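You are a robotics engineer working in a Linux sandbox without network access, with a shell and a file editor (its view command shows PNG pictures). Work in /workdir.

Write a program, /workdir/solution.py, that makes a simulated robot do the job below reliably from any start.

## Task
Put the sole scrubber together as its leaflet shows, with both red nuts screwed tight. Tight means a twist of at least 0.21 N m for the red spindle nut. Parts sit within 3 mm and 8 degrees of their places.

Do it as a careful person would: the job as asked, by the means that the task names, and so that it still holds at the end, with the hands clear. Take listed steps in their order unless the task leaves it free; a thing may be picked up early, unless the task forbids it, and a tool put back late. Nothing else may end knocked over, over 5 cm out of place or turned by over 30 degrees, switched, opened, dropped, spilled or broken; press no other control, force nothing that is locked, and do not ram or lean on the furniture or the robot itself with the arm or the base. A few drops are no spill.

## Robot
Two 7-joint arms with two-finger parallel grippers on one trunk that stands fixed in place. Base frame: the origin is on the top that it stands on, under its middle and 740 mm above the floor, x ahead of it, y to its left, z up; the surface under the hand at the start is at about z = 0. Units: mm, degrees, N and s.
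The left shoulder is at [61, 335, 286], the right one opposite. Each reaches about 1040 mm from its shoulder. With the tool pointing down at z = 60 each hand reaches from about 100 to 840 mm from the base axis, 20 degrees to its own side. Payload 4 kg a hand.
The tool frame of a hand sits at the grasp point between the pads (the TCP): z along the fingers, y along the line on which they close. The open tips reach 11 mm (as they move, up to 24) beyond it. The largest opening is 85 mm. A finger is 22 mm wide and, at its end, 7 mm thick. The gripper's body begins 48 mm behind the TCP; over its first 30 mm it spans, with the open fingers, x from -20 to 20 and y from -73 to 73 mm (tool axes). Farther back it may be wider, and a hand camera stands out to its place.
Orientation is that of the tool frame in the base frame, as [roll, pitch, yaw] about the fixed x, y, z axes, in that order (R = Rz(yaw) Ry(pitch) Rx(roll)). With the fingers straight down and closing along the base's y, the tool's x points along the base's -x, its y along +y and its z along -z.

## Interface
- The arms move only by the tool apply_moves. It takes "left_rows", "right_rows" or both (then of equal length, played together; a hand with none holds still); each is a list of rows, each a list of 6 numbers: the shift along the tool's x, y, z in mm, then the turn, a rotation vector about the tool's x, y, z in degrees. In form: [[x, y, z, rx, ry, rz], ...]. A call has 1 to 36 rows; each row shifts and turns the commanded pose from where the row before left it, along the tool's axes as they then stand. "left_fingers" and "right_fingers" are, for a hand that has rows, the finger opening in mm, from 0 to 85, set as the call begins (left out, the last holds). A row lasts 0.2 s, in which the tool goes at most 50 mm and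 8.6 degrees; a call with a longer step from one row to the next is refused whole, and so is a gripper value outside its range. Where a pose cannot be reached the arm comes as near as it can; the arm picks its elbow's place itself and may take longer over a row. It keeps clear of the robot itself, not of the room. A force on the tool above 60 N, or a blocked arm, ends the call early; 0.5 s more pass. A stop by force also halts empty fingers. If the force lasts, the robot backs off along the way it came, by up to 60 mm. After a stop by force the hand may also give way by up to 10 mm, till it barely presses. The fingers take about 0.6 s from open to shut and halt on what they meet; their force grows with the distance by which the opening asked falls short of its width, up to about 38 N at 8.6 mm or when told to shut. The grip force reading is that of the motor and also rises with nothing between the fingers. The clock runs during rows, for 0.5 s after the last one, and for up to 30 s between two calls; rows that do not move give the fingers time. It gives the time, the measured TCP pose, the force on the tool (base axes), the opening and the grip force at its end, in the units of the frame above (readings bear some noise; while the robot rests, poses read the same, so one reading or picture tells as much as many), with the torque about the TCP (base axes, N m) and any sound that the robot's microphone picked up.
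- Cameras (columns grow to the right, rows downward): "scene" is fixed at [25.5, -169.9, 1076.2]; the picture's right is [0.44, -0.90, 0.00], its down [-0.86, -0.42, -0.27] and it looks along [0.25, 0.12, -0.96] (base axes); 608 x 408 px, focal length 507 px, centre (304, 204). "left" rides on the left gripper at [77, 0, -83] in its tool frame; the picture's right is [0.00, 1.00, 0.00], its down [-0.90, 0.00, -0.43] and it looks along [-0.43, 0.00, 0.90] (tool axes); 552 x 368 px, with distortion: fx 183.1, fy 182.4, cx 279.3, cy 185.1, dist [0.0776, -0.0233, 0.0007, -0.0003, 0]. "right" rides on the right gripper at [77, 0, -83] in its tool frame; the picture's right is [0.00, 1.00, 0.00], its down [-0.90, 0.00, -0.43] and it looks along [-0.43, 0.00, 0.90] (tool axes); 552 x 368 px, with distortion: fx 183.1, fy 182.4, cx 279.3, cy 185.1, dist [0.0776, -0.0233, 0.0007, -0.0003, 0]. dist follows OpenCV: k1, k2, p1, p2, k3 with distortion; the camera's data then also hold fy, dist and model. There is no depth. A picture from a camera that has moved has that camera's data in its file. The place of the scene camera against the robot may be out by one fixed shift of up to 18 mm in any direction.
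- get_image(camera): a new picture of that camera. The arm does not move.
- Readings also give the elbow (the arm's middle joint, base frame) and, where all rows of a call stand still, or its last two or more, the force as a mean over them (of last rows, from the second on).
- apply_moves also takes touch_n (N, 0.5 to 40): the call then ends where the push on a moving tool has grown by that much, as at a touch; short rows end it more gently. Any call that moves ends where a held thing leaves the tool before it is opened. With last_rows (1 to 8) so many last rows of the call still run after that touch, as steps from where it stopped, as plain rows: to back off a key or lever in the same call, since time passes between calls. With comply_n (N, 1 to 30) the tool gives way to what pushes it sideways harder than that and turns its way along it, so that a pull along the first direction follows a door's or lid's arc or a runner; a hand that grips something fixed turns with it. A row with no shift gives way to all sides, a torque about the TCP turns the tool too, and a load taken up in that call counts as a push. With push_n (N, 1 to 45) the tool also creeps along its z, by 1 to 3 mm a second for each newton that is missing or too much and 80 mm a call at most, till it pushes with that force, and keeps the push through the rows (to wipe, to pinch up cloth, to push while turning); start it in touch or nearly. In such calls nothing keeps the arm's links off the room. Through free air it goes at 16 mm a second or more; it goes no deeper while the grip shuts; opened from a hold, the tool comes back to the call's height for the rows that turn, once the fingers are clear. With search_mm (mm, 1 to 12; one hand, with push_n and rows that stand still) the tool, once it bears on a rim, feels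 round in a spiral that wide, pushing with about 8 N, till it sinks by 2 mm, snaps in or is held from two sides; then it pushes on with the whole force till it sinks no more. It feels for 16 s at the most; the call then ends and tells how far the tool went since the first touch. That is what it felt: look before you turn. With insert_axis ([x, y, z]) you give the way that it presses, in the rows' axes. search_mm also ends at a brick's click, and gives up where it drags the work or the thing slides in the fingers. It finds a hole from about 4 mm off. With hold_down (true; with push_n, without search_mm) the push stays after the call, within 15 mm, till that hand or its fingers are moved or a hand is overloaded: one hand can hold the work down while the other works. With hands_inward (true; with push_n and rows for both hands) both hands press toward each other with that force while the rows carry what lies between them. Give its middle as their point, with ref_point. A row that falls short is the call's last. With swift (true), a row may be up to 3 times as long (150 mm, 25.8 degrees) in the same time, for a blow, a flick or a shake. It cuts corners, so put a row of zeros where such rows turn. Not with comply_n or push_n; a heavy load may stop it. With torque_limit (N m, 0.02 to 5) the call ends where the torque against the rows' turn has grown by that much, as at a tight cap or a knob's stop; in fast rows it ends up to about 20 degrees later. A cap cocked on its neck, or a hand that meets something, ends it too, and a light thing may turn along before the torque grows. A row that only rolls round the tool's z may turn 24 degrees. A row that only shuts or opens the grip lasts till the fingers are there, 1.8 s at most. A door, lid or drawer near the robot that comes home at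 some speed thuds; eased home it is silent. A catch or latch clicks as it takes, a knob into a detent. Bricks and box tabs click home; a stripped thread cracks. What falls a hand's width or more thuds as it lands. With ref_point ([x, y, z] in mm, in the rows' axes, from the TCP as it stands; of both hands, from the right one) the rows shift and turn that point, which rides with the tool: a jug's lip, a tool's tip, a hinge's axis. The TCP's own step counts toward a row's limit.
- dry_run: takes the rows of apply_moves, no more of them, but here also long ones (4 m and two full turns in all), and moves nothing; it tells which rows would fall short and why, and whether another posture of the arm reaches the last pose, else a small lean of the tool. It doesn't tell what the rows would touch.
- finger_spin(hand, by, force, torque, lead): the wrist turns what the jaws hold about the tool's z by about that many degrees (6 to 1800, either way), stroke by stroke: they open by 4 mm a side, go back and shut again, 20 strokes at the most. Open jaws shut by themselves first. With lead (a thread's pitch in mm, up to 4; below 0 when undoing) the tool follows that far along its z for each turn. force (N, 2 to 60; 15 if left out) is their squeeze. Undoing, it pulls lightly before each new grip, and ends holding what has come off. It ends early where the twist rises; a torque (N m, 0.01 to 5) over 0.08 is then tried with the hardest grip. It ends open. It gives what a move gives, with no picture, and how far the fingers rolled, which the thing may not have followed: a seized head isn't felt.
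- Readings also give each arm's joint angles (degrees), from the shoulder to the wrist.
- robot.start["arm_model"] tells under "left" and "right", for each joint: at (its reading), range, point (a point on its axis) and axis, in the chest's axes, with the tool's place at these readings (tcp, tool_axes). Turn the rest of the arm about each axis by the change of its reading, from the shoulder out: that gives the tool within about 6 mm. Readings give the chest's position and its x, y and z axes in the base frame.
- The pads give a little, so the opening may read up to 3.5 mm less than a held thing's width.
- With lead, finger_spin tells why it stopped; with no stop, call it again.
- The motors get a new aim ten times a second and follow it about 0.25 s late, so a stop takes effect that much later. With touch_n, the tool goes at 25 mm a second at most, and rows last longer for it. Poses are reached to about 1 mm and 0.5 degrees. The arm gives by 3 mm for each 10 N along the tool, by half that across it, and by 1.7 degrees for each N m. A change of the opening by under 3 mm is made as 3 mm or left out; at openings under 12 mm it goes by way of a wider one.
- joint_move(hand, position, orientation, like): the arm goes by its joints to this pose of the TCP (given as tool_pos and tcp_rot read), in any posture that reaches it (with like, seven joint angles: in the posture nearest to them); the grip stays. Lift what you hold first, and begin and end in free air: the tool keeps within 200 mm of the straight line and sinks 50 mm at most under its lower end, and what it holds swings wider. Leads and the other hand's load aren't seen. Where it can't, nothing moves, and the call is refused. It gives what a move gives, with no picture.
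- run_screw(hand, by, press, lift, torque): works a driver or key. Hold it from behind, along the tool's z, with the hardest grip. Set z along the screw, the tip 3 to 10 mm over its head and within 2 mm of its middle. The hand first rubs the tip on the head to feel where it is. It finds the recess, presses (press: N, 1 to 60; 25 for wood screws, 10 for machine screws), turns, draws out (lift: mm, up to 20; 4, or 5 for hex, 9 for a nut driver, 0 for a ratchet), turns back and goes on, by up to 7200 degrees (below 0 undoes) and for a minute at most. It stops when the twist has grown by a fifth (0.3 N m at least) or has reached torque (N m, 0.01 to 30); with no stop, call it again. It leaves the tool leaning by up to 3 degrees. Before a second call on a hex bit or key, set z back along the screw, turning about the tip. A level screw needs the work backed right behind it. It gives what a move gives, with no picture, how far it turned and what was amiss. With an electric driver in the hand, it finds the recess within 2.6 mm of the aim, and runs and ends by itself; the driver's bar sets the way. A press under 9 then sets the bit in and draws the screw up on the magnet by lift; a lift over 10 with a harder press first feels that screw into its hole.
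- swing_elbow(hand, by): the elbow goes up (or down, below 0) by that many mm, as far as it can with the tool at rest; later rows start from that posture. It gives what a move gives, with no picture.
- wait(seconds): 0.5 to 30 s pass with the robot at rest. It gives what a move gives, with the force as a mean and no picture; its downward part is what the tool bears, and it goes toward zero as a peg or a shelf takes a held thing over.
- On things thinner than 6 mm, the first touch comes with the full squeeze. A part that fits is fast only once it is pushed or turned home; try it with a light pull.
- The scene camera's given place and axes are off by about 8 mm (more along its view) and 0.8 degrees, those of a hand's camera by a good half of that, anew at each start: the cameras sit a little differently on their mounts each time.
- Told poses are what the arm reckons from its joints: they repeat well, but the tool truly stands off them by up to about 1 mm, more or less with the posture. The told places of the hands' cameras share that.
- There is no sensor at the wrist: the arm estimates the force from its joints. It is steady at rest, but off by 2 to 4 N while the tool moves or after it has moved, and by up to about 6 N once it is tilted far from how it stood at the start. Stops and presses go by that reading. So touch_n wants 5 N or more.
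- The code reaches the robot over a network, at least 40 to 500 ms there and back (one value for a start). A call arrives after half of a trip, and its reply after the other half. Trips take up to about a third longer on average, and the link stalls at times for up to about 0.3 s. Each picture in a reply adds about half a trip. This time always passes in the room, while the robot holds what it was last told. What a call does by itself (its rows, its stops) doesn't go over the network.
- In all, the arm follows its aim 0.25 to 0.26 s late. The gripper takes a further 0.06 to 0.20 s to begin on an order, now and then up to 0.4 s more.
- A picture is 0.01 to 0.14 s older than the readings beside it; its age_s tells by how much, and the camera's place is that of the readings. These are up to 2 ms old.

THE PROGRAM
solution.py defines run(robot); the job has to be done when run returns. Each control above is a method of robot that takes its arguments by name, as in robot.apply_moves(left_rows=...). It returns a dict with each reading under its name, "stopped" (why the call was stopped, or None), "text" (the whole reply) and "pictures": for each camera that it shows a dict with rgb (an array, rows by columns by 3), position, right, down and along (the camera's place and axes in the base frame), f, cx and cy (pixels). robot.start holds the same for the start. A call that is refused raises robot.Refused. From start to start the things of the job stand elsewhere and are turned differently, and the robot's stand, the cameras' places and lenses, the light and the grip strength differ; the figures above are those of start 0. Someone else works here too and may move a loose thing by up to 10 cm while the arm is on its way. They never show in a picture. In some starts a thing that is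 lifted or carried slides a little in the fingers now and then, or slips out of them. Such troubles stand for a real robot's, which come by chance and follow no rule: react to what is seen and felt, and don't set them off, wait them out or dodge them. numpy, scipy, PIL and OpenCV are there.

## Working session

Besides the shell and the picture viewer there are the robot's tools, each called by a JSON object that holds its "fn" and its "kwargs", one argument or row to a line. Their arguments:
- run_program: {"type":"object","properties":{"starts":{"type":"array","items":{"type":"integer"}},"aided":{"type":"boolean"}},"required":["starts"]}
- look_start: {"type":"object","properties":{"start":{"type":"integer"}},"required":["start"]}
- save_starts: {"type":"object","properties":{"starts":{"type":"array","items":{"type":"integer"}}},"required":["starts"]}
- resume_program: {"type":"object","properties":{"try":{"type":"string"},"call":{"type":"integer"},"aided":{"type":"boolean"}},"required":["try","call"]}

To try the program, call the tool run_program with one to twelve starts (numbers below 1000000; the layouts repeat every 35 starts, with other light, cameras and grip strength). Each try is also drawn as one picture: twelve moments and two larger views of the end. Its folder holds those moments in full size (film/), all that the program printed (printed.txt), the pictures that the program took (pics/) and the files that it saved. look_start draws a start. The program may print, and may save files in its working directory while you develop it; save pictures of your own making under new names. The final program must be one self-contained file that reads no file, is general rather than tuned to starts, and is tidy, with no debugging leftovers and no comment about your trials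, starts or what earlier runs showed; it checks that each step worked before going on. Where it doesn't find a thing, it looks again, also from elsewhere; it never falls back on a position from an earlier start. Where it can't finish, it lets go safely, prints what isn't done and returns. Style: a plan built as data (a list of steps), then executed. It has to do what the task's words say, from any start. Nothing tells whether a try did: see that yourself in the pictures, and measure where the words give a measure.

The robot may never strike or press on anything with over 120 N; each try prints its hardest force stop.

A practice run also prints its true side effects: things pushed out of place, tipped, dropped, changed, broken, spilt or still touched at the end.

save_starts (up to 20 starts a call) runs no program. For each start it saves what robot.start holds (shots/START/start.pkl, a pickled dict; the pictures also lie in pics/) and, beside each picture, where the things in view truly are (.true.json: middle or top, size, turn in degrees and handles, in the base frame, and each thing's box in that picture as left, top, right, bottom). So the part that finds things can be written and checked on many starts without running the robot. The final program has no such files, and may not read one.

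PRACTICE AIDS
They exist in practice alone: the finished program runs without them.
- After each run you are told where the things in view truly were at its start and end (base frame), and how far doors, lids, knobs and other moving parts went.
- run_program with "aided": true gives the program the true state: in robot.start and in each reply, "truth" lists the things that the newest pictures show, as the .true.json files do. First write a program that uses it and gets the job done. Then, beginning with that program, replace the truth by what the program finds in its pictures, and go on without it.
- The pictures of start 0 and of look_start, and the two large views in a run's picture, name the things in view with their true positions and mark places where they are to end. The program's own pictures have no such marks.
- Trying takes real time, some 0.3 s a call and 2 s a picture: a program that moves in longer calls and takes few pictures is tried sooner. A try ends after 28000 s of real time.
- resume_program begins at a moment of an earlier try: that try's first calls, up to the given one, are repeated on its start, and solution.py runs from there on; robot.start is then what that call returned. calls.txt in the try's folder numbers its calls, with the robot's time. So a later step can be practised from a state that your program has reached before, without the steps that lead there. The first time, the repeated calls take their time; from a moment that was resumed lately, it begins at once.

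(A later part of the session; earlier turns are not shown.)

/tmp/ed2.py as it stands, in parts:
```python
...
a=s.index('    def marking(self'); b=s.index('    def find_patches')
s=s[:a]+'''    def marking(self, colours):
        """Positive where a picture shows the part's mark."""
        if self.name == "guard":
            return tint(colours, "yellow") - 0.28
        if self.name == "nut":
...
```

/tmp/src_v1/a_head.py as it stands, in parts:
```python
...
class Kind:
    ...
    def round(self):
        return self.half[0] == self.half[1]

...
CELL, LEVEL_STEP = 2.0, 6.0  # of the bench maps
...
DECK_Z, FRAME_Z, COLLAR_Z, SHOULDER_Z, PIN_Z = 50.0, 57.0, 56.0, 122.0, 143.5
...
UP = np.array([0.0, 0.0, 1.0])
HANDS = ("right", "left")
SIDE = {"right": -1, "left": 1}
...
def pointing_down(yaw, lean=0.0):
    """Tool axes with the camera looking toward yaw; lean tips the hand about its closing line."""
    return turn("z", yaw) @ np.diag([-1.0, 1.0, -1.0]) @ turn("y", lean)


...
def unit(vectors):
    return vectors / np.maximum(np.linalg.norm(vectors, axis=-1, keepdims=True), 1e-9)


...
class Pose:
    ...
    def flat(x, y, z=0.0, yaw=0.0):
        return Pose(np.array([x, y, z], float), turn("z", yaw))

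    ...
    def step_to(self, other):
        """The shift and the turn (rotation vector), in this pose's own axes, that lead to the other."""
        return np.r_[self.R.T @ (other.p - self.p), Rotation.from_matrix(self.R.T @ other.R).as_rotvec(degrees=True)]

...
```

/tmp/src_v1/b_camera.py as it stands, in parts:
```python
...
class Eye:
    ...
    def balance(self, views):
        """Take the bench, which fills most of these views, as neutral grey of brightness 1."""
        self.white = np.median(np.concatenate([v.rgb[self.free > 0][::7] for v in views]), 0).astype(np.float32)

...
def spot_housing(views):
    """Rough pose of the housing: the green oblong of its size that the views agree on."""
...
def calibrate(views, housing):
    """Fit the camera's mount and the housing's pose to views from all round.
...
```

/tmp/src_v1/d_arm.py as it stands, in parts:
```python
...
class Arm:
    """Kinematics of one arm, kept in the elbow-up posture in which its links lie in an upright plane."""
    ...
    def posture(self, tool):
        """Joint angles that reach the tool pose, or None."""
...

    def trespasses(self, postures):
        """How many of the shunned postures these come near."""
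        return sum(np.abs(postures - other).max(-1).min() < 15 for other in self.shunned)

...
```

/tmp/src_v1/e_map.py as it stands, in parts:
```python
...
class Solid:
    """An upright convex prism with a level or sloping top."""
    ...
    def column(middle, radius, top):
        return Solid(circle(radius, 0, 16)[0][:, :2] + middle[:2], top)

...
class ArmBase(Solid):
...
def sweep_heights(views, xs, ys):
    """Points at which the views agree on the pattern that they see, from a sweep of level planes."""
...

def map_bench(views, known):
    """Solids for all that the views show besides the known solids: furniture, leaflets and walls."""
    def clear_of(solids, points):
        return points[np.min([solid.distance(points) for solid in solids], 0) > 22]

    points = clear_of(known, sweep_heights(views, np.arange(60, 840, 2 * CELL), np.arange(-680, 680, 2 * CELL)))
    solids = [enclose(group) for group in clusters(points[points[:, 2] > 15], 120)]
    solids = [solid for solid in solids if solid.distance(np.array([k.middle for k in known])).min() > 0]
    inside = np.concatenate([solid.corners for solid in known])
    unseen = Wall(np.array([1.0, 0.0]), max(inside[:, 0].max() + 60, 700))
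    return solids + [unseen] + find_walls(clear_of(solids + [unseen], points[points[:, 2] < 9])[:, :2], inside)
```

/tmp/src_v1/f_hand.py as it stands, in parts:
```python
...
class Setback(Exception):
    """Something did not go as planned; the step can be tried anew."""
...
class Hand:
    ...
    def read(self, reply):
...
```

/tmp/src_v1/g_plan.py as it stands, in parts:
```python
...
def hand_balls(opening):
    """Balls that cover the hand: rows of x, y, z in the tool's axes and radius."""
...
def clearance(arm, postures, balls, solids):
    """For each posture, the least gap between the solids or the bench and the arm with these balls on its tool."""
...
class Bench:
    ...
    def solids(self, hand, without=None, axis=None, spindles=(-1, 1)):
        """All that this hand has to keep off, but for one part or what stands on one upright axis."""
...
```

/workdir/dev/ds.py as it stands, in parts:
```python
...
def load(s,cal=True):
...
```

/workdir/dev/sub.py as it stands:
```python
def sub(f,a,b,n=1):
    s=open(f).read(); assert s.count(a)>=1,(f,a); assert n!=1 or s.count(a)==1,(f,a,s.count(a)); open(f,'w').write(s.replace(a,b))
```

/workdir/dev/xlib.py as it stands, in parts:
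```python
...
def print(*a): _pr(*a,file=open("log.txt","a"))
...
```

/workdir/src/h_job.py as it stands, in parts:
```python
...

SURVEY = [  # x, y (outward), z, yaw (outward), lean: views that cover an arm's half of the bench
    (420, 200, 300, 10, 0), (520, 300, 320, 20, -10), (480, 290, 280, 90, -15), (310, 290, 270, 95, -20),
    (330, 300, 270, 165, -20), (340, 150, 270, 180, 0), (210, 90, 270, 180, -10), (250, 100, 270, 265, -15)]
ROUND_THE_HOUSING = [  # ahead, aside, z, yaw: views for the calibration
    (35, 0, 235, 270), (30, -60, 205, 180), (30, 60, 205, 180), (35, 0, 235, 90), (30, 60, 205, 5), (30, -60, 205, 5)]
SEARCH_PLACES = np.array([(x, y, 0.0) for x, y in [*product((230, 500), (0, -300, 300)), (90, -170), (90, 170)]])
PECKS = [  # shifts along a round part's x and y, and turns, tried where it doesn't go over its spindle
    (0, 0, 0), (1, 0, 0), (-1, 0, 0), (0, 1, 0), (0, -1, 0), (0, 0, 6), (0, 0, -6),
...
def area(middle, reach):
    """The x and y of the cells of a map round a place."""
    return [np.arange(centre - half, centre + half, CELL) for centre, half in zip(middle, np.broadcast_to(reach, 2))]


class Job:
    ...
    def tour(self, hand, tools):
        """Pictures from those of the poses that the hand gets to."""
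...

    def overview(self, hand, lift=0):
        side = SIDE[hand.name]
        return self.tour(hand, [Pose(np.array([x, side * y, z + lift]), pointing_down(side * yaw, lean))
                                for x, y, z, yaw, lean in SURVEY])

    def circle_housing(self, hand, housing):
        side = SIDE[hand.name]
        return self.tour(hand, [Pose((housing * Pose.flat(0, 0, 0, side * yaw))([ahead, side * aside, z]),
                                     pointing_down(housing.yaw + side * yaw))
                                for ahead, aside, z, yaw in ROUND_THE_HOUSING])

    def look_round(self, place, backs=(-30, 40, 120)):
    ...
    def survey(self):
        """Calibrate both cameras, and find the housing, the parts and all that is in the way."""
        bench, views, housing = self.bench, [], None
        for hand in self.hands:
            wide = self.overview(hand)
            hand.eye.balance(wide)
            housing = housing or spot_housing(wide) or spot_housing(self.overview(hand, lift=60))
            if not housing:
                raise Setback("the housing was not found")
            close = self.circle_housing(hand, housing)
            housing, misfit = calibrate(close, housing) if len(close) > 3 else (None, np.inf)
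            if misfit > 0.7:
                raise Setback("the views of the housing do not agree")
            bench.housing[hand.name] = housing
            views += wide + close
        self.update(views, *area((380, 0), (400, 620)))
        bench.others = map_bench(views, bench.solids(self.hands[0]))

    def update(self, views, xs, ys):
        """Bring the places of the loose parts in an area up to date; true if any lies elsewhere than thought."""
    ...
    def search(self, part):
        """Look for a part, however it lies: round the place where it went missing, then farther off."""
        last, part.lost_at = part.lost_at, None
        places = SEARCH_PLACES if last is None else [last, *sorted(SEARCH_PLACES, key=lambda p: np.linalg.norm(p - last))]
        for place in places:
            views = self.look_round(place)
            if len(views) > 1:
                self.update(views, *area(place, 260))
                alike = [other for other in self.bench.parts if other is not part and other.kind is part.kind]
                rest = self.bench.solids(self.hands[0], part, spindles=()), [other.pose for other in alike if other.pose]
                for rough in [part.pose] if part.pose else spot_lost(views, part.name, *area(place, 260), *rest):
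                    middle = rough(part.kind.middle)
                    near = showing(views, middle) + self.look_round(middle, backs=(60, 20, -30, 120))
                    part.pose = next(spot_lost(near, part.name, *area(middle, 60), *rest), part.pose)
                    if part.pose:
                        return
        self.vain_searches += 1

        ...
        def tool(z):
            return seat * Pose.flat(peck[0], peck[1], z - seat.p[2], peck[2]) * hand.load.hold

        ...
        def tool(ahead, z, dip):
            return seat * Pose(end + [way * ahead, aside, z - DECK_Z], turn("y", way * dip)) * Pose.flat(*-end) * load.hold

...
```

{"fn": "run_program", "kwargs": {
  "starts": [20,21,22,23,24,25,26,27,28,29,30,31],
  "aided": false
}}

```text
start 20: the program ran to its end; ended at 1572 s after 746 calls; force stops 0; side effects: none; picture: runs/046_start20/film.png
truly, at the start (base frame, mm): black brush ring middle [175.0, 123.0, 9.0], turned -8.0 degrees; blue brush ring middle [279.0, 63.0, 9.0], turned -69.0 degrees; white brush ring middle [532.0, 249.0, 9.0], turned -99.0 degrees; flange middle [157.0, 32.0, 5.0], turned -41.0 degrees; flange middle [342.0, 195.0, 5.0], turned -6.0 degrees; splash guard middle [312.0, 294.0, 31.0], turned 59.0 degrees; black brush ring middle [261.0, -356.0, 9.0], turned -20.0 degrees; blue brush ring middle [383.0, -303.0, 9.0], turned 33.0 degrees; white brush ring middle [284.0, -146.0, 9.0], turned 79.0 degrees; flange middle [512.0, -383.0, 5.0], turned -23.0 degrees; flange middle [661.0, -292.0, 5.0], turned 39.0 degrees; splash guard middle [146.0, -107.0, 31.0], turned -151.0 degrees; flat sole brush middle [298.0, -63.0, 16.0], turned 86.0 degrees; red spindle nut middle [189.0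, 199.0, 7.0], turned 153.0 degrees; red spindle nut middle [139.0, -228.0, 7.0], turned 66.0 degrees; scrubber leaflet middle [632.0, -20.0, 133.0], turned -90.0 degrees
truly, at the end (base frame, mm): black brush ring middle [428.0, -100.0, 74.0], turned -88.0 degrees; blue brush ring middle [428.0, -100.0, 92.0], turned -90.0 degrees; white brush ring middle [428.0, -100.0, 110.0], turned -90.0 degrees; flange middle [428.0, -100.0, 123.0], turned -91.0 degrees; splash guard middle [428.0, 115.0, 81.0], turned 90.0 degrees; black brush ring middle [428.0, 60.0, 74.0], turned 90.0 degrees; blue brush ring middle [428.0, 60.0, 92.0], turned -180.0 degrees; white brush ring middle [428.0, 60.0, 110.0], turned 90.0 degrees; flange middle [428.0, 60.0, 123.0], turned 179.0 degrees; splash guard middle [428.0, -155.0, 81.0], turned -90.0 degrees; flat sole brush middle [428.0, -20.0, 66.0], turned 90.0 degrees; red spindle nut middle [428.0, 60.0, 135.0], turned 80.0 degrees; red spindle nut middle [428.0, -100.0, 135.0], turned -34.0 degrees
The sole scrubber is put together and both nuts are tight.

start 21: the program ran to its end; ended at 1737 s after 751 calls; force stops 0; side effects: none; picture: runs/046_start21/film.png
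truly, at the start (base frame, mm): black brush ring middle [303.0, 240.0, 9.0], turned -91.0 degrees; blue brush ring middle [238.0, 116.0, 9.0], turned 87.0 degrees; white brush ring middle [475.0, 256.0, 9.0], turned 79.0 degrees; flange middle [237.0, -45.0, 5.0], turned -84.0 degrees; flange middle [130.0, 132.0, 5.0], turned -26.0 degrees; splash guard middle [360.0, 338.0, 31.0], turned -56.0 degrees; black brush ring middle [188.0, -212.0, 9.0], turned -9.0 degrees; blue brush ring middle [548.0, -316.0, 9.0], turned 65.0 degrees; white brush ring middle [233.0, -292.0, 9.0], turned -173.0 degrees; flange middle [106.0, -225.0, 5.0], turned 155.0 degrees; flange middle [162.0, -23.0, 5.0], turned -84.0 degrees; splash guard middle [365.0, -338.0, 31.0], turned -26.0 degrees; flat sole brush middle [83.0, -101.0, 16.0], turned -9.0 degrees; red spindle nut middle [161.0, 307.0, 7.0], turned -37.0 degrees; red spindle nut middle [165.0, 49.0, 7.0], turned 129.0 degrees; scrubber leaflet middle [582.0, -42.0, 133.0], turned -90.0 degrees
truly, at the end (base frame, mm): black brush ring middle [378.0, -100.0, 74.0], turned -90.0 degrees; blue brush ring middle [378.0, -100.0, 92.0], turned 90.0 degrees; white brush ring middle [378.0, -100.0, 110.0], turned 0.0 degrees; flange middle [378.0, -100.0, 123.0], turned -91.0 degrees; splash guard middle [377.0, 115.0, 81.0], turned -90.0 degrees; black brush ring middle [378.0, 60.0, 74.0], turned 0.0 degrees; blue brush ring middle [378.0, 60.0, 92.0], turned -179.0 degrees; white brush ring middle [378.0, 60.0, 110.0], turned -179.0 degrees; flange middle [378.0, 60.0, 123.0], turned 89.0 degrees; splash guard middle [378.0, -155.0, 81.0], turned -90.0 degrees; flat sole brush middle [377.0, -20.0, 66.0], turned -90.0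 degrees; red spindle nut middle [378.0, 60.0, 135.0], turned 17.0 degrees; red spindle nut middle [378.0, -100.0, 135.0], turned 64.0 degrees
The sole scrubber is put together and both nuts are tight.

start 22: the program ran to its end; ended at 1664 s after 761 calls; force stops 0; side effects: none; picture: runs/046_start22/film.png
truly, at the start (base frame, mm): black brush ring middle [355.0, 196.0, 9.0], turned -60.0 degrees; blue brush ring middle [647.0, 266.0, 9.0], turned 59.0 degrees; white brush ring middle [412.0, 299.0, 9.0], turned 105.0 degrees; flange middle [272.0, 212.0, 5.0], turned 144.0 degrees; flange middle [334.0, 297.0, 5.0], turned 22.0 degrees; splash guard middle [482.0, 216.0, 31.0], turned -88.0 degrees; black brush ring middle [156.0, -38.0, 9.0], turned -76.0 degrees; blue brush ring middle [634.0, -295.0, 9.0], turned -137.0 degrees; white brush ring middle [151.0, -151.0, 9.0], turned -81.0 degrees; flange middle [292.0, -126.0, 5.0], turned -49.0 degrees; flange middle [317.0, -341.0, 5.0], turned 9.0 degrees; splash guard middle [393.0, -268.0, 31.0], turned -105.0 degrees; flat sole brush middle [238.0, 72.0, 16.0], turned -34.0 degrees; red spindle nut middle [280.0, -50.0, 7.0], turned 20.0 degrees; red spindle nut middle [478.0, -237.0, 7.0], turned 48.0 degrees; worn stud middle [412.0, 420.0, 133.0], turned -90.0 degrees
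truly, at the end (base frame, mm): black brush ring middle [428.0, -100.0, 74.0], turned -90.0 degrees; blue brush ring middle [428.0, 60.0, 92.0], turned -89.0 degrees; white brush ring middle [428.0, 60.0, 110.0], turned 90.0 degrees; flange middle [428.0, 60.0, 123.0], turned 0.0 degrees; splash guard middle [428.0, 115.0, 81.0], turned -90.0 degrees; black brush ring middle [428.0, 60.0, 74.0], turned 0.0 degrees; blue brush ring middle [428.0, -100.0, 92.0], turned -1.0 degrees; white brush ring middle [428.0, -100.0, 110.0], turned -89.0 degrees; flange middle [428.0, -100.0, 123.0], turned 1.0 degrees; splash guard middle [428.0, -155.0, 81.0], turned -90.0 degrees; flat sole brush middle [427.0, -20.0, 66.0], turned -90.0 degrees; red spindle nut middle [428.0, -100.0, 135.0], turned -25.0 degrees; red spindle nut middle [428.0, 60.0, 135.0], turned 0.0 degrees
The sole scrubber is put together and both nuts are tight.

start 23: the program ran to its end; ended at 1456 s after 752 calls; force stops 0; side effects: none; picture: runs/046_start23/film.png
truly, at the start (base frame, mm): black brush ring middle [358.0, 242.0, 9.0], turned 68.0 degrees; blue brush ring middle [386.0, 96.0, 9.0], turned 81.0 degrees; white brush ring middle [474.0, 190.0, 9.0], turned -169.0 degrees; flange middle [208.0, -290.0, 5.0], turned 30.0 degrees; flange middle [324.0, -41.0, 5.0], turned -163.0 degrees; splash guard middle [141.0, 180.0, 31.0], turned -19.0 degrees; black brush ring middle [600.0, -417.0, 9.0], turned -6.0 degrees; blue brush ring middle [209.0, -446.0, 9.0], turned -56.0 degrees; white brush ring middle [458.0, -423.0, 9.0], turned 87.0 degrees; flange middle [196.0, -148.0, 5.0], turned 175.0 degrees; flange middle [273.0, -129.0, 5.0], turned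 -16.0 degrees; splash guard middle [431.0, -515.0, 31.0], turned 37.0 degrees; flat sole brush middle [232.0, -4.0, 16.0], turned -136.0 degrees; red spindle nut middle [319.0, 81.0, 7.0], turned 10.0 degrees; red spindle nut middle [309.0, -234.0, 7.0], turned 128.0 degrees; scrubber leaflet middle [622.0, -122.0, 133.0], turned -88.0 degrees
truly, at the end (base frame, mm): black brush ring middle [428.0, -41.0, 74.0], turned 0.0 degrees; blue brush ring middle [428.0, -200.0, 92.0], turned 90.0 degrees; white brush ring middle [428.0, -200.0, 110.0], turned -180.0 degrees; flange middle [428.0, -40.0, 123.0], turned 89.0 degrees; flange middle [428.0, -200.0, 123.0], turned 2.0 degrees; splash guard middle [428.0, -255.0, 81.0], turned -90.0 degrees; black brush ring middle [428.0, -200.0, 74.0], turned 90.0 degrees; blue brush ring middle [428.0, -40.0, 92.0], turned -91.0 degrees; white brush ring middle [428.0, -40.0, 110.0], turned -180.0 degrees; splash guard middle [428.0, 15.0, 81.0], turned -90.0 degrees; flat sole brush middle [427.0, -121.0, 66.0], turned -90.0 degrees; red spindle nut middle [428.0, -200.0, 135.0], turned -96.0 degrees; red spindle nut middle [428.0, -40.0, 135.0], turned -158.0 degrees
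The sole scrubber is put together and both nuts are tight.

start 24: the program ran to its end; ended at 1428 s after 758 calls; force stops 0; side effects: none; picture: runs/046_start24/film.png
truly, at the start (base frame, mm): black brush ring middle [563.0, 156.0, 9.0], turned -31.0 degrees; blue brush ring middle [477.0, 203.0, 9.0], turned 3.0 degrees; white brush ring middle [446.0, 309.0, 9.0], turned 167.0 degrees; flange middle [323.0, 189.0, 5.0], turned 120.0 degrees; flange middle [138.0, 146.0, 5.0], turned -97.0 degrees; splash guard middle [249.0, 263.0, 31.0], turned -91.0 degrees; black brush ring middle [296.0, -133.0, 9.0], turned 166.0 degrees; blue brush ring middle [331.0, -224.0, 9.0], turned 148.0 degrees; white brush ring middle [241.0, -243.0, 9.0], turned -112.0 degrees; flange middle [350.0, -355.0, 5.0], turned -130.0 degrees; flange middle [431.0, -358.0, 5.0], turned -79.0 degrees; splash guard middle [266.0, -419.0, 31.0], turned 38.0 degrees; flat sole brush middle [202.0, 36.0, 16.0], turned 110.0 degrees; red spindle nut middle [158.0, 215.0, 7.0], turned 103.0 degrees; red spindle nut middle [217.0, -110.0, 7.0], turned 159.0 degrees; scrubber leaflet middle [628.0, -136.0, 133.0], turned -92.0 degrees
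truly, at the end (base frame, mm): black brush ring middle [428.0, 60.0, 74.0], turned -90.0 degrees; blue brush ring middle [428.0, -101.0, 92.0], turned 0.0 degrees; white brush ring middle [428.0, -100.0, 110.0], turned 90.0 degrees; splash guard middle [428.0, -155.0, 81.0], turned -90.0 degrees; black brush ring middle [428.0, -100.0, 74.0], turned -180.0 degrees; blue brush ring middle [428.0, 60.0, 92.0], turned -180.0 degrees; white brush ring middle [428.0, 60.0, 110.0], turned -91.0 degrees; flange middle [428.0, 60.0, 123.0], turned -91.0 degrees; flange middle [428.0, -100.0, 123.0], turned 0.0 degrees; splash guard middle [428.0, 115.0, 81.0], turned -90.0 degrees; flat sole brush middle [427.0, -20.0, 66.0], turned 90.0 degrees; red spindle nut middle [428.0, 60.0, 135.0], turned 36.0 degrees; red spindle nut middle [428.0, -100.0, 135.0], turned 153.0 degrees
The sole scrubber is put together and both nuts are tight.

start 25: the program ran to its end; ended at 1766 s after 773 calls; force stops 0; side effects: none; picture: runs/046_start25/film.png
truly, at the start (base frame, mm): black brush ring middle [229.0, 19.0, 9.0], turned -34.0 degrees; blue brush ring middle [428.0, 158.0, 9.0], turned 9.0 degrees; white brush ring middle [447.0, 255.0, 9.0], turned 45.0 degrees; flange middle [324.0, 19.0, 5.0], turned 93.0 degrees; flange middle [534.0, 125.0, 5.0], turned 1.0 degrees; splash guard middle [134.0, 191.0, 31.0], turned 129.0 degrees; black brush ring middle [349.0, -350.0, 9.0], turned 85.0 degrees; blue brush ring middle [213.0, -394.0, 9.0], turned 102.0 degrees; white brush ring middle [497.0, -467.0, 9.0], turned -41.0 degrees; flange middle [295.0, -250.0, 5.0], turned -168.0 degrees; flange middle [224.0, -294.0, 5.0], turned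 108.0 degrees; splash guard middle [463.0, -364.0, 31.0], turned -16.0 degrees; flat sole brush middle [216.0, -134.0, 16.0], turned -61.0 degrees; red spindle nut middle [215.0, 187.0, 7.0], turned 147.0 degrees; red spindle nut middle [333.0, -551.0, 7.0], turned -95.0 degrees; scrubber leaflet middle [620.0, -199.0, 133.0], turned -91.0 degrees
truly, at the end (base frame, mm): black brush ring middle [428.0, -200.0, 74.0], turned -1.0 degrees; blue brush ring middle [428.0, -200.0, 92.0], turned 1.0 degrees; white brush ring middle [428.0, -40.0, 110.0], turned 179.0 degrees; splash guard middle [427.0, 16.0, 81.0], turned 90.0 degrees; black brush ring middle [428.0, -40.0, 74.0], turned 89.0 degrees; blue brush ring middle [428.0, -40.0, 92.0], turned 1.0 degrees; white brush ring middle [428.0, -200.0, 110.0], turned -1.0 degrees; flange middle [428.0, -200.0, 123.0], turned 180.0 degrees; flange middle [428.0, -40.0, 123.0], turned -180.0 degrees; splash guard middle [428.0, -255.0, 81.0], turned -90.0 degrees; flat sole brush middle [427.0, -121.0, 66.0], turned 90.0 degrees; red spindle nut middle [428.0, -200.0, 135.0], turned 52.0 degrees; red spindle nut middle [428.0, -40.0, 135.0], turned -161.0 degrees
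The sole scrubber is put together and both nuts are tight.

start 26: the program ran to its end; ended at 1870 s after 901 calls; force stops 0; side effects: none; picture: runs/046_start26/film.png
truly, at the start (base frame, mm): black brush ring middle [148.0, 190.0, 9.0], turned 136.0 degrees; blue brush ring middle [243.0, 171.0, 9.0], turned 134.0 degrees; white brush ring middle [562.0, 266.0, 9.0], turned 118.0 degrees; flange middle [239.0, -122.0, 5.0], turned -170.0 degrees; flange middle [347.0, 332.0, 5.0], turned 21.0 degrees; splash guard middle [356.0, 208.0, 31.0], turned -58.0 degrees; black brush ring middle [169.0, -235.0, 9.0], turned -43.0 degrees; blue brush ring middle [363.0, -364.0, 9.0], turned 43.0 degrees; white brush ring middle [490.0, -222.0, 9.0], turned 92.0 degrees; flange middle [313.0, -157.0, 5.0], turned -107.0 degrees; flange middle [472.0, -418.0, 5.0], turned -42.0 degrees; splash guard middle [432.0, -265.0, 31.0], turned -179.0 degrees; flat sole brush middle [291.0, 51.0, 16.0], turned 3.0 degrees; red spindle nut middle [181.0, 16.0, 7.0], turned -5.0 degrees; red spindle nut middle [540.0, -407.0, 7.0], turned -158.0 degrees; scrubber leaflet middle [632.0, -20.0, 133.0], turned -90.0 degrees
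truly, at the end (base frame, mm): black brush ring middle [428.0, 60.0, 74.0], turned 90.0 degrees; blue brush ring middle [428.0, -100.0, 92.0], turned 89.0 degrees; white brush ring middle [428.0, -100.0, 110.0], turned 180.0 degrees; flange middle [428.0, 59.0, 123.0], turned 89.0 degrees; splash guard middle [428.0, -156.0, 81.0], turned -90.0 degrees; black brush ring middle [428.0, -100.0, 74.0], turned -90.0 degrees; blue brush ring middle [428.0, 60.0, 92.0], turned 90.0 degrees; white brush ring middle [428.0, 60.0, 110.0], turned -95.0 degrees; flange middle [428.0, -100.0, 123.0], turned -90.0 degrees; splash guard middle [428.0, 116.0, 81.0], turned 90.0 degrees; flat sole brush middle [427.0, -20.0, 66.0], turned -90.0 degrees; red spindle nut middle [428.0, 60.0, 135.0], turned -73.0 degrees; red spindle nut middle [428.0, -100.0, 135.0], turned -137.0 degrees
The sole scrubber is put together and both nuts are tight.

start 27: the program ran to its end; ended at 2121 s after 923 calls; force stops 0; side effects: none; picture: runs/046_start27/film.png
truly, at the start (base frame, mm): black brush ring middle [318.0, 138.0, 9.0], turned -161.0 degrees; blue brush ring middle [217.0, 149.0, 9.0], turned 122.0 degrees; white brush ring middle [362.0, 273.0, 9.0], turned -67.0 degrees; flange middle [105.0, 148.0, 5.0], turned 127.0 degrees; flange middle [168.0, -54.0, 5.0], turned 166.0 degrees; splash guard middle [403.0, 151.0, 31.0], turned -12.0 degrees; black brush ring middle [255.0, -159.0, 9.0], turned -88.0 degrees; blue brush ring middle [522.0, -308.0, 9.0], turned 3.0 degrees; white brush ring middle [661.0, -400.0, 9.0], turned 148.0 degrees; flange middle [309.0, -299.0, 5.0], turned -163.0 degrees; flange middle [605.0, -314.0, 5.0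], turned 32.0 degrees; splash guard middle [358.0, -391.0, 31.0], turned -123.0 degrees; flat sole brush middle [260.0, -53.0, 16.0], turned -49.0 degrees; red spindle nut middle [448.0, 242.0, 7.0], turned -76.0 degrees; red spindle nut middle [197.0, -386.0, 7.0], turned 72.0 degrees; worn stud middle [360.0, 370.0, 133.0], turned -90.0 degrees
truly, at the end (base frame, mm): black brush ring middle [428.0, 10.0, 74.0], turned 88.0 degrees; blue brush ring middle [428.0, 10.0, 92.0], turned 90.0 degrees; white brush ring middle [428.0, 10.0, 110.0], turned -1.0 degrees; splash guard middle [428.0, -205.0, 81.0], turned 90.0 degrees; black brush ring middle [428.0, -150.0, 74.0], turned -90.0 degrees; blue brush ring middle [428.0, -150.0, 92.0], turned 0.0 degrees; white brush ring middle [428.0, -150.0, 110.0], turned -90.0 degrees; flange middle [428.0, 10.0, 123.0], turned 179.0 degrees; flange middle [428.0, -150.0, 123.0], turned 89.0 degrees; splash guard middle [427.0, 65.0, 81.0], turned 90.0 degrees; flat sole brush middle [427.0, -71.0, 66.0], turned 90.0 degrees; red spindle nut middle [428.0, -150.0, 135.0], turned -149.0 degrees; red spindle nut middle [428.0, 10.0, 135.0], turned 119.0 degrees
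The sole scrubber is put together and both nuts are tight.

start 28: the program ran to its end; ended at 1820 s after 846 calls; force stops 0; side effects: none; picture: runs/046_start28/film.png
truly, at the start (base frame, mm): black brush ring middle [447.0, 220.0, 9.0], turned -166.0 degrees; blue brush ring middle [195.0, 143.0, 9.0], turned -73.0 degrees; white brush ring middle [344.0, 303.0, 9.0], turned 76.0 degrees; flange middle [198.0, 297.0, 5.0], turned 122.0 degrees; flange middle [304.0, -83.0, 5.0], turned 97.0 degrees; splash guard middle [274.0, 220.0, 31.0], turned 97.0 degrees; black brush ring middle [382.0, -230.0, 9.0], turned -100.0 degrees; blue brush ring middle [382.0, -388.0, 9.0], turned 151.0 degrees; white brush ring middle [507.0, -338.0, 9.0], turned -136.0 degrees; flange middle [174.0, -296.0, 5.0], turned 36.0 degrees; flange middle [300.0, -230.0, 5.0], turned 29.0 degrees; splash guard middle [274.0, -398.0, 31.0], turned -58.0 degrees; flat sole brush middle [274.0, 9.0, 16.0], turned 33.0 degrees; red spindle nut middle [159.0, -48.0, 7.0], turned 98.0 degrees; red spindle nut middle [283.0, -303.0, 7.0], turned -175.0 degrees; worn stud middle [360.0, 420.0, 133.0], turned -90.0 degrees
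truly, at the end (base frame, mm): black brush ring middle [428.0, -100.0, 74.0], turned 180.0 degrees; blue brush ring middle [428.0, -100.0, 92.0], turned -89.0 degrees; white brush ring middle [428.0, 60.0, 110.0], turned -179.0 degrees; flange middle [428.0, 60.0, 123.0], turned 89.0 degrees; splash guard middle [427.0, -156.0, 81.0], turned -90.0 degrees; black brush ring middle [428.0, 60.0, 74.0], turned -91.0 degrees; blue brush ring middle [428.0, 60.0, 92.0], turned -2.0 degrees; white brush ring middle [428.0, -100.0, 110.0], turned -90.0 degrees; flange middle [428.0, -100.0, 123.0], turned 0.0 degrees; splash guard middle [427.0, 115.0, 81.0], turned 90.0 degrees; flat sole brush middle [428.0, -20.0, 66.0], turned 90.0 degrees; red spindle nut middle [428.0, -100.0, 135.0], turned 95.0 degrees; red spindle nut middle [428.0, 60.0, 135.0], turned -94.0 degrees
The sole scrubber is put together and both nuts are tight.

start 29: the program ran to its end; ended at 2825 s after 1188 calls; force stops 0; side effects: none; picture: runs/046_start29/film.png
truly, at the start (base frame, mm): black brush ring middle [214.0, 112.0, 9.0], turned -174.0 degrees; blue brush ring middle [345.0, 297.0, 9.0], turned 114.0 degrees; white brush ring middle [610.0, 320.0, 9.0], turned -3.0 degrees; flange middle [458.0, 244.0, 5.0], turned -133.0 degrees; flange middle [142.0, 245.0, 5.0], turned -129.0 degrees; splash guard middle [277.0, 199.0, 31.0], turned 169.0 degrees; black brush ring middle [462.0, -298.0, 9.0], turned -85.0 degrees; blue brush ring middle [384.0, -201.0, 9.0], turned -175.0 degrees; white brush ring middle [625.0, -262.0, 9.0], turned -47.0 degrees; flange middle [275.0, -229.0, 5.0], turned -75.0 degrees; flange middle [497.0, -197.0, 5.0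], turned 96.0 degrees; splash guard middle [364.0, -332.0, 31.0], turned -102.0 degrees; flat sole brush middle [253.0, -136.0, 16.0], turned -51.0 degrees; red spindle nut middle [130.0, 125.0, 7.0], turned -140.0 degrees; red spindle nut middle [256.0, 48.0, 7.0], turned -91.0 degrees; scrubber leaflet middle [625.0, 59.0, 133.0], turned -92.0 degrees
truly, at the end (base frame, mm): black brush ring middle [428.0, -50.0, 74.0], turned -179.0 degrees; blue brush ring middle [428.0, -50.0, 92.0], turned 90.0 degrees; white brush ring middle [428.0, 110.0, 110.0], turned 90.0 degrees; flange middle [428.0, 110.0, 123.0], turned -90.0 degrees; splash guard middle [427.0, 166.0, 81.0], turned 90.0 degrees; black brush ring middle [428.0, 110.0, 74.0], turned 0.0 degrees; blue brush ring middle [428.0, 110.0, 92.0], turned 179.0 degrees; white brush ring middle [428.0, -50.0, 110.0], turned 90.0 degrees; flange middle [428.0, -50.0, 123.0], turned 90.0 degrees; splash guard middle [427.0, -105.0, 81.0], turned -90.0 degrees; flat sole brush middle [428.0, 30.0, 66.0], turned 90.0 degrees; red spindle nut middle [428.0, 110.0, 135.0], turned 63.0 degrees; red spindle nut middle [428.0, -50.0, 135.0], turned -159.0 degrees
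The sole scrubber is put together and both nuts are tight.

start 30: the program ran to its end; ended at 1534 s after 776 calls; force stops 0; side effects: none; picture: runs/046_start30/film.png
truly, at the start (base frame, mm): black brush ring middle [566.0, 309.0, 9.0], turned 84.0 degrees; blue brush ring middle [430.0, 234.0, 9.0], turned 84.0 degrees; white brush ring middle [365.0, 341.0, 9.0], turned 176.0 degrees; flange middle [315.0, 245.0, 5.0], turned 136.0 degrees; flange middle [193.0, -50.0, 5.0], turned -135.0 degrees; splash guard middle [221.0, 262.0, 31.0], turned -156.0 degrees; black brush ring middle [374.0, -321.0, 9.0], turned -9.0 degrees; blue brush ring middle [520.0, -256.0, 9.0], turned 56.0 degrees; white brush ring middle [382.0, -222.0, 9.0], turned -15.0 degrees; flange middle [189.0, -258.0, 5.0], turned -173.0 degrees; flange middle [184.0, -138.0, 5.0], turned 99.0 degrees; splash guard middle [101.0, -157.0, 31.0], turned 129.0 degrees; flat sole brush middle [115.0, 149.0, 16.0], turned 123.0 degrees; red spindle nut middle [475.0, 339.0, 7.0], turned -127.0 degrees; red spindle nut middle [244.0, -332.0, 7.0], turned 139.0 degrees; worn stud middle [362.0, 470.0, 133.0], turned -90.0 degrees
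truly, at the end (base frame, mm): black brush ring middle [378.0, 110.0, 74.0], turned 179.0 degrees; blue brush ring middle [378.0, -50.0, 92.0], turned 90.0 degrees; white brush ring middle [378.0, 110.0, 110.0], turned 179.0 degrees; flange middle [378.0, 110.0, 123.0], turned 90.0 degrees; splash guard middle [378.0, -105.0, 81.0], turned 90.0 degrees; black brush ring middle [378.0, -50.0, 74.0], turned -180.0 degrees; blue brush ring middle [378.0, 110.0, 92.0], turned -180.0 degrees; white brush ring middle [378.0, -50.0, 110.0], turned 0.0 degrees; flange middle [378.0, -50.0, 123.0], turned -180.0 degrees; splash guard middle [378.0, 165.0, 81.0], turned -90.0 degrees; flat sole brush middle [378.0, 30.0, 66.0], turned -90.0 degrees; red spindle nut middle [378.0, -50.0, 135.0], turned 67.0 degrees; red spindle nut middle [378.0, 110.0, 135.0], turned 118.0 degrees
The sole scrubber is put together and both nuts are tight.

start 31: the program ran to its end; ended at 1156 s after 617 calls; force stops 0; side effects: none; picture: runs/046_start31/film.png
truly, at the start (base frame, mm): black brush ring middle [92.0, -52.0, 9.0], turned 17.0 degrees; blue brush ring middle [449.0, 20.0, 9.0], turned -137.0 degrees; white brush ring middle [333.0, -111.0, 9.0], turned -174.0 degrees; flange middle [277.0, -252.0, 5.0], turned -12.0 degrees; flange middle [430.0, -89.0, 5.0], turned -111.0 degrees; splash guard middle [194.0, -238.0, 31.0], turned 3.0 degrees; black brush ring middle [573.0, -712.0, 9.0], turned 119.0 degrees; blue brush ring middle [503.0, -610.0, 9.0], turned -110.0 degrees; white brush ring middle [173.0, -631.0, 9.0], turned 107.0 degrees; flange middle [411.0, -559.0, 5.0], turned 171.0 degrees; flange middle [126.0, -466.0, 5.0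], turned -134.0 degrees; splash guard middle [298.0, -538.0, 31.0], turned -102.0 degrees; flat sole brush middle [246.0, -359.0, 16.0], turned 69.0 degrees; red spindle nut middle [259.0, -136.0, 7.0], turned -119.0 degrees; red spindle nut middle [273.0, -460.0, 7.0], turned -150.0 degrees; worn stud middle [360.0, 120.0, 133.0], turned -90.0 degrees
truly, at the end (base frame, mm): black brush ring middle [92.0, -52.0, 9.0], turned 17.0 degrees; blue brush ring middle [449.0, 20.0, 9.0], turned -137.0 degrees; white brush ring middle [333.0, -111.0, 9.0], turned -174.0 degrees; flange middle [277.0, -252.0, 5.0], turned -12.0 degrees; flange middle [430.0, -89.0, 5.0], turned -111.0 degrees; splash guard middle [194.0, -238.0, 31.0], turned 3.0 degrees; black brush ring middle [573.0, -712.0, 9.0], turned 119.0 degrees; blue brush ring middle [503.0, -610.0, 9.0], turned -110.0 degrees; white brush ring middle [173.0, -631.0, 9.0], turned 107.0 degrees; flange middle [411.0, -559.0, 5.0], turned 171.0 degrees; flange middle [126.0, -466.0, 5.0], turned -134.0 degrees; splash guard middle [298.0, -538.0, 31.0], turned -102.0 degrees; flat sole brush middle [246.0, -359.0, 16.0], turned 69.0 degrees; red spindle nut middle [259.0, -136.0, 7.0], turned -119.0 degrees; red spindle nut middle [273.0, -460.0, 7.0], turned -150.0 degrees
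Stopped, as the views of the housing do not agree. Not done: [('survey',), ('mount', 'flange', -1), ('mount', 'flange', 1), ('mount', 'brush', 0), ('mount', 'black ring', -1), ('mount', 'black ring', 1), ('mount', 'blue ring', -1), ('mount', 'blue ring', 1), ('mount', 'white ring', -1), ('mount', 'white ring', 1), ('mount', 'flange', -1), ('mount', 'flange', 1), ('mount', 'guard', -1), ('mount', 'guard', 1), ('mount', 'nut', -1), ('tighten', 'nut', -1), ('mount', 'nut', 1), ('tighten', 'nut', 1)]
```

View /workdir/runs/046_start31/film.png

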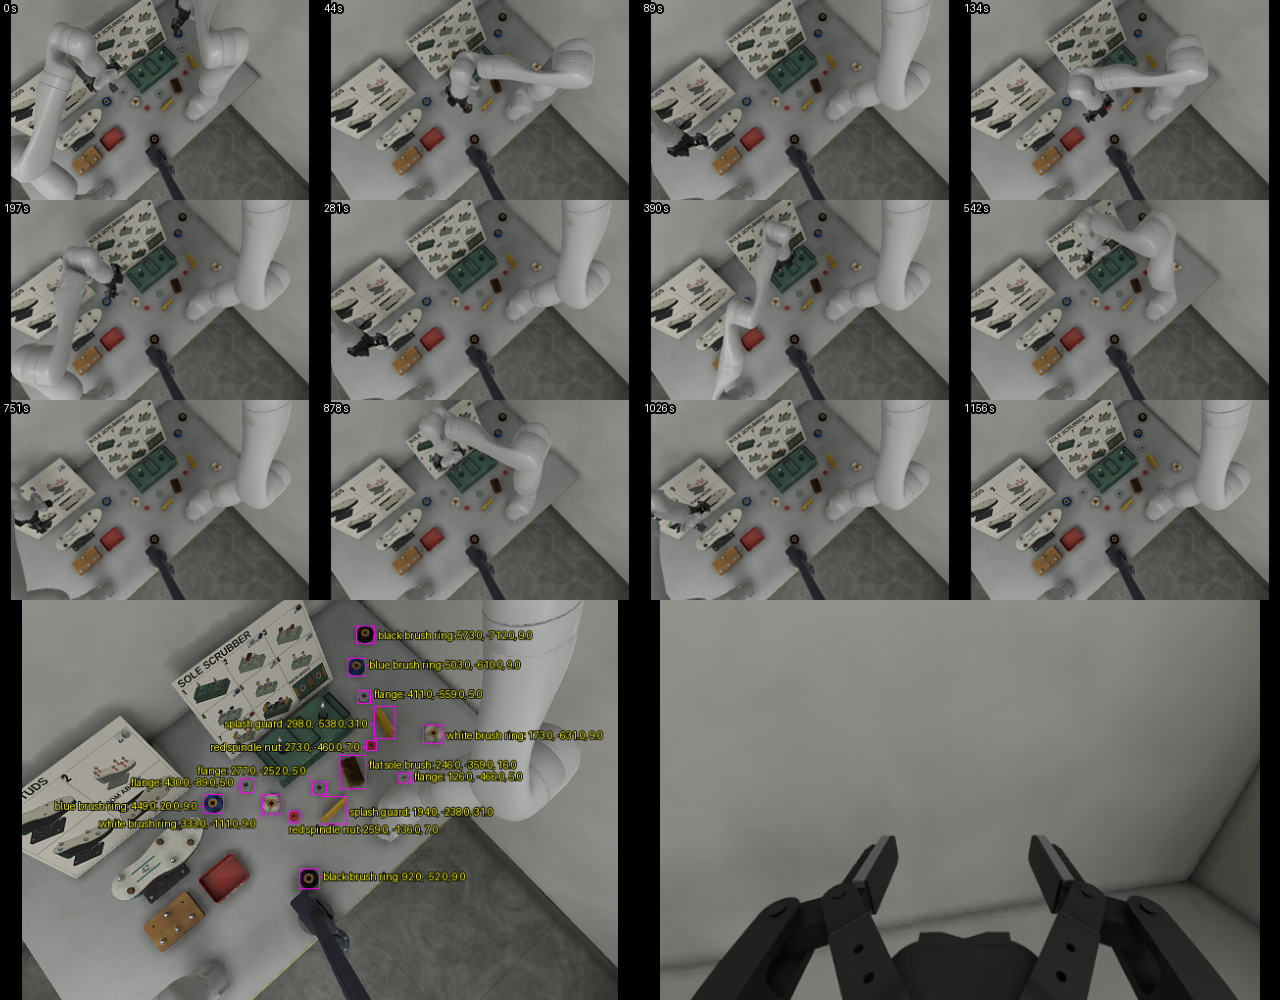

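```bash
cd /workdir; head -70 runs/046_start31/calls.txt | cut -c1-200; ls runs/046_start31/pics | head -80 | tr '\n' ' '
```

```text
1 2.1 s joint_move
2 4.9 s joint_move
3 9.4 s joint_move
4 13.9 s joint_move
5 18.4 s joint_move
6 23.0 s joint_move
7 23.0 s get_image
8 24.6 s joint_move
9 24.7 s get_image
10 29.6 s joint_move
11 29.8 s get_image
12 31.7 s joint_move
13 31.8 s get_image
14 34.8 s joint_move
15 34.9 s get_image
16 37.6 s joint_move
17 37.7 s get_image
18 39.2 s joint_move
19 39.3 s get_image
20 43.5 s joint_move
21 43.6 s get_image
22 46.3 s joint_move
23 46.4 s get_image
24 52.5 s joint_move
25 52.5 s get_image
26 54.4 s joint_move
27 54.5 s get_image
28 60.6 s joint_move
29 60.7 s get_image
30 65.1 s joint_move
31 65.1 s get_image
32 69.8 s joint_move
33 72.4 s joint_move
34 75.5 s joint_move
35 77.8 s joint_move
36 77.8 s get_image
37 79.2 s joint_move
38 79.3 s get_image
39 84.2 s joint_move
40 84.3 s get_image
41 86.2 s joint_move
42 86.3 s get_image
43 89.3 s joint_move
44 89.4 s get_image
45 92.1 s joint_move
46 92.2 s get_image
47 93.7 s joint_move
48 93.8 s get_image
49 98.0 s joint_move
50 98.1 s get_image
51 101.0 s joint_move
52 103.9 s joint_move
53 104.0 s get_image
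54 108.6 s joint_move
55 113.1 s joint_move
56 115.4 s joint_move
57 117.7 s joint_move
58 117.7 s get_image
59 119.3 s joint_move
60 119.4 s get_image
61 124.3 s joint_move
62 124.3 s get_image
63 126.3 s joint_move
64 126.3 s get_image
65 129.3 s joint_move
66 129.4 s get_image
67 132.1 s joint_move
68 132.2 s get_image
69 133.8 s joint_move
70 133.8 s get_image
000_left.json 000_left.png 000_right.json 000_right.png 000_scene.json 000_scene.png 009_right.json 009_right.png 012_right.json 012_right.png 014_right.json 014_right.png 017_right.json 017_right.png 020_right.json 020_right.png 022_right.json 022_right.png 024_right.json 024_right.png 027_right.json 027_right.png 029_right.json 029_right.png 032_right.json 032_right.png 034_right.json 034_right.png 037_right.json 037_right.png 039_right.json 039_right.png 046_left.json 046_left.png 048_left.json 048_left.png 051_left.json 051_left.png 053_left.json 053_left.png 056_left.json 056_left.png 058_left.json 058_left.png 060_left.json 060_left.png 063_left.json 063_left.png 067_left.json 067_left.png 073_right.json 073_right.png 076_right.json 076_right.png 078_right.json 078_right.png 081_right.json 081_right.png 083_right.json 083_right.png 085_right.json 085_right.png 088_right.json 088_right.png 090_right.json 090_right.png 092_right.json 092_right.png 095_right.json 095_right.png 097_right.json 097_right.png 100_right.json 100_right.png 102_right.json 102_right.png 108_left.json 108_left.png 111_left.json 111_left.png 
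```

```bash
cd /workdir; cat > /tmp/e4.py <<'E'
exec(open('dev/sub.py').read())
sub('src/d_arm.py','''    def trespasses(self, postures):''','''    def tipped(self, tool):
        """The tool pose tipped toward the shoulder, about a point ahead of it, just as far as the arm needs."""
        pivot = tool([0, 0, 150])
        for angle in range(0, 50, 10):
            tip = Rotation.from_rotvec(angle * unit(np.cross(UP, self.shoulder - pivot)), degrees=True).as_matrix()
            pose = Pose(pivot + tip @ (tool.p - pivot) + UP * angle, tip @ tool.R)
            if self.posture(pose) is not None:
                return pose
        return tool

    def trespasses(self, postures):''')
sub('src/h_job.py','''    def overview(self, hand, lift=0):
        side = SIDE[hand.name]
        return self.tour(hand, [Pose(np.array([x, side * y, z + lift]), pointing_down(side * yaw, lean))
                                for x, y, z, yaw, lean in SURVEY])

    def circle_housing(self, hand, housing):
        side = SIDE[hand.name]
        return self.tour(hand, [Pose((housing * Pose.flat(0, 0, 0, side * yaw))([ahead, side * aside, z]),
                                     pointing_down(housing.yaw + side * yaw))
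                                for ahead, aside, z, yaw in ROUND_THE_HOUSING])
''','''    def overview(self, hand, stations, outward=0.0, lift=0.0):
        side = SIDE[hand.name]
        return self.tour(hand, [Pose(np.array([x, side * (y + outward), z + lift]), pointing_down(side * yaw, lean))
                                for x, y, z, yaw, lean in stations])

    def circle_housing(self, hand, housing):
        side = SIDE[hand.name]
        tools = [housing * Pose.flat(0, 0, z, side * yaw) * Pose(np.array([ahead, side * aside, 0]), pointing_down(0))
                 for ahead, aside, z, yaw in ROUND_THE_HOUSING]
        return self.tour(hand, map(hand.arm.tipped, tools))
''')
sub('src/h_job.py','''        bench, views, housing = self.bench, [], None
        for hand in self.hands:
            wide = self.overview(hand)
            hand.eye.balance(wide)
            housing = housing or spot_housing(wide) or spot_housing(self.overview(hand, lift=60))
            if not housing:
                raise Setback("the housing was not found")
            close = self.circle_housing(hand, housing)
            housing, misfit = calibrate(close, housing) if len(close) > 3 else (None, np.inf)
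            if misfit > 0.7:
                raise Setback("the views of the housing do not agree")
            bench.housing[hand.name] = housing
            views += wide + close
        self.update(views, *area((380, 0), (400, 620)))
        bench.others = map_bench(views, bench.solids(self.hands[0]))
''','''        bench, views = self.bench, []
        for hand in self.hands:
            wide = self.overview(hand, OUTER_VIEWS + INNER_VIEWS)
            hand.eye.balance(wide)
            views += wide
        housing = spot_housing(views) or spot_housing(self.overview(self.hands[0], OUTER_VIEWS + INNER_VIEWS, lift=60))
        if not housing:
            raise Setback("the housing was not found")
        for hand in reversed(self.hands):
            close = self.circle_housing(hand, housing)
            housing, misfit = calibrate(close, housing) if len(close) > 3 else (None, np.inf)
            if misfit > 0.7:
                raise Setback("the views of the housing do not agree")
            bench.housing[hand.name], aside = housing, SIDE[hand.name] * housing.p[1]
            views += close + (self.overview(hand, OUTER_VIEWS, aside - 20) if aside > 100 else [])
        self.update(views, *area((380, housing.p[1]), (400, 620)))
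        bench.others = map_bench(views, bench.solids(self.hands[0]), housing.p[1])
''')
sub('src/h_job.py','''SURVEY = [  # x, y (outward), z, yaw (outward), lean: views that cover an arm's half of the bench
    (420, 200, 300, 10, 0), (520, 300, 320, 20, -10), (480, 290, 280, 90, -15), (310, 290, 270, 95, -20),
    (330, 300, 270, 165, -20), (340, 150, 270, 180, 0), (210, 90, 270, 180, -10), (250, 100, 270, 265, -15)]
''','''# Views that cover an arm's half of the bench: x, y (outward), z, yaw (outward), lean.
OUTER_VIEWS = [(420, 200, 300, 10, 0), (520, 300, 320, 20, -10), (480, 290, 280, 90, -15), (310, 290, 270, 95, -20),
               (330, 300, 270, 165, -20)]
INNER_VIEWS = [(340, 150, 270, 180, 0), (210, 90, 270, 180, -10), (250, 100, 270, 265, -15)]
''')
sub('src/h_job.py','''SEARCH_PLACES = np.array([(x, y, 0.0) for x, y in [*product((230, 500), (0, -300, 300)), (90, -170), (90, 170)]])
''','''SEARCH_PLACES = [*product((230, 500), (0, -300, 300)), (90, -170), (90, 170)]  # x, and y from the housing's
''')
sub('src/h_job.py','''        places = SEARCH_PLACES if last is None else [last, *sorted(SEARCH_PLACES, key=lambda p: np.linalg.norm(p - last))]
''','''        places = [np.array([x, y + self.bench.housing[HANDS[0]].p[1], 0]) for x, y in SEARCH_PLACES]
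        if last is not None:
            places = [last, *sorted(places, key=lambda place: np.linalg.norm(place - last))]
''')
sub('src/e_map.py','def map_bench(views, known):','def map_bench(views, known, middle):')
sub('src/e_map.py','''"""Solids for all that the views show besides the known solids: furniture, leaflets and walls."""''','''"""Solids for furniture, leaflets and walls: all but the known solids, before the robot and round this y."""''')
sub('src/e_map.py','''    points = clear_of(known, sweep_heights(views, np.arange(60, 840, 2 * CELL), np.arange(-680, 680, 2 * CELL)))
''','''    ys = np.arange(min(middle - 600, -680), max(middle + 600, 680), 2 * CELL)
    points = clear_of(known, sweep_heights(views, np.arange(60, 840, 2 * CELL), ys))
''')
E
python /tmp/e4.py; ./mk.sh; cat > /tmp/t31.py <<'E'
exec(open('/workdir/dev/ds.py').read())
st=pickle.load(open('/workdir/shots/0/start.pkl','rb'))
for hy in (30,-20,-120,-170,-220,-320,-420,280):
  for hx in (378,428,478):
    housing=Pose.flat(hx,hy,0,0); row=[]
    for h in HANDS:
        arm=Arm(st,h); side=SIDE[h]
        tools = [housing * Pose.flat(0, 0, z, side * yaw) * Pose(np.array([ahead, side * aside, 0]), pointing_down(0)) for ahead, aside, z, yaw in ROUND_THE_HOUSING]
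        old=[Pose((housing * Pose.flat(0, 0, 0, side * yaw))([ahead, side * aside, z]),pointing_down(housing.yaw + side * yaw)) for ahead, aside, z, yaw in ROUND_THE_HOUSING]
        assert all(np.abs(a.step_to(b)).max()<1e-6 for a,b in zip(tools,old))
        T=[arm.tipped(t) for t in tools]
        row.append([int(round(np.degrees(np.arccos(min(1,-t.R[2,2]))))) if arm.posture(t) is not None else None for t in T])
        sol=[Solid.column(housing([0,s*80,0]),7,PIN_Z) for s in(-1,1)]
        P=[arm.posture(t) for t in T if arm.posture(t) is not None]
        row.append(round(float(min(clearance(arm,np.linspace(a,b,30),hand_balls(85),sol).min() for a,b in zip(P,P[1:])))))
    print(hx,hy,row)
E
python /tmp/t31.py
```

```text
378 30 [[0, 0, 0, 0, 0, 0], 53, [0, 0, 0, 0, 0, 0], 53]
428 30 [[0, 0, 0, 0, 0, 0], 53, [0, 0, 0, 0, 0, 0], 52]
478 30 [[0, 0, 0, 0, 0, 0], 53, [0, 0, 0, 0, 0, 0], 52]
378 -20 [[0, 0, 0, 0, 0, 0], 53, [0, 0, 0, 0, 0, 0], 53]
428 -20 [[0, 0, 0, 0, 0, 0], 52, [0, 0, 0, 0, 0, 0], 53]
478 -20 [[0, 0, 0, 0, 0, 0], 52, [0, 0, 0, 0, 0, 0], 53]
378 -120 [[0, 0, 0, 0, 0, 0], 52, [0, 0, 0, 0, 0, 0], 53]
428 -120 [[0, 0, 0, 0, 0, 0], 52, [0, 0, 0, 0, 0, 0], 53]
478 -120 [[0, 0, 0, 0, 0, 0], 52, [0, 0, 0, 0, 0, 0], 53]
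378 -170 [[0, 0, 0, 0, 0, 0], 52, [0, 0, 0, 0, 0, 0], 53]
428 -170 [[0, 0, 0, 0, 0, 0], 52, [0, 0, 0, 0, 0, 10], 50]
478 -170 [[0, 0, 0, 0, 0, 0], 52, [10, 0, 0, 0, 0, 10], 50]
378 -220 [[0, 0, 0, 0, 0, 0], 52, [0, 0, 0, 0, 0, 10], 50]
428 -220 [[0, 0, 0, 0, None, 0], 52, [10, 0, 10, 0, 0, 10], 50]
478 -220 [[0, 0, 0, 0, None, 0], 52, [10, 0, 10, 0, 0, 10], 50]
378 -320 [[0, 0, 0, 0, None, 0], 52, [20, 0, 20, 10, 0, 20], 46]
428 -320 [[0, 0, 0, 0, None, 0], 52, [20, 0, 20, 10, 10, 20], 48]
478 -320 [[0, 0, 0, 0, None, 0], 52, [20, 10, 20, 10, 10, 20], 48]
378 -420 [[0, 0, 0, 0, 0, None], 52, [30, 10, 30, 20, 20, 30], 40]
428 -420 [[0, 0, 0, 0, 0, None], 52, [30, 20, 30, 20, 20, 30], 40]
478 -420 [[0, 0, 0, 0, 0, None], 52, [30, 20, 30, 20, 20, 40], 30]
378 280 [[10, 0, 10, 0, 0, 10], 50, [0, 0, 0, 0, None, 0], 52]
428 280 [[10, 0, 10, 10, 0, 20], 46, [0, 0, 0, 0, None, 0], 52]
478 280 [[20, 0, 20, 10, 10, 20], 48, [0, 0, 0, 0, None, 0], 52]
```

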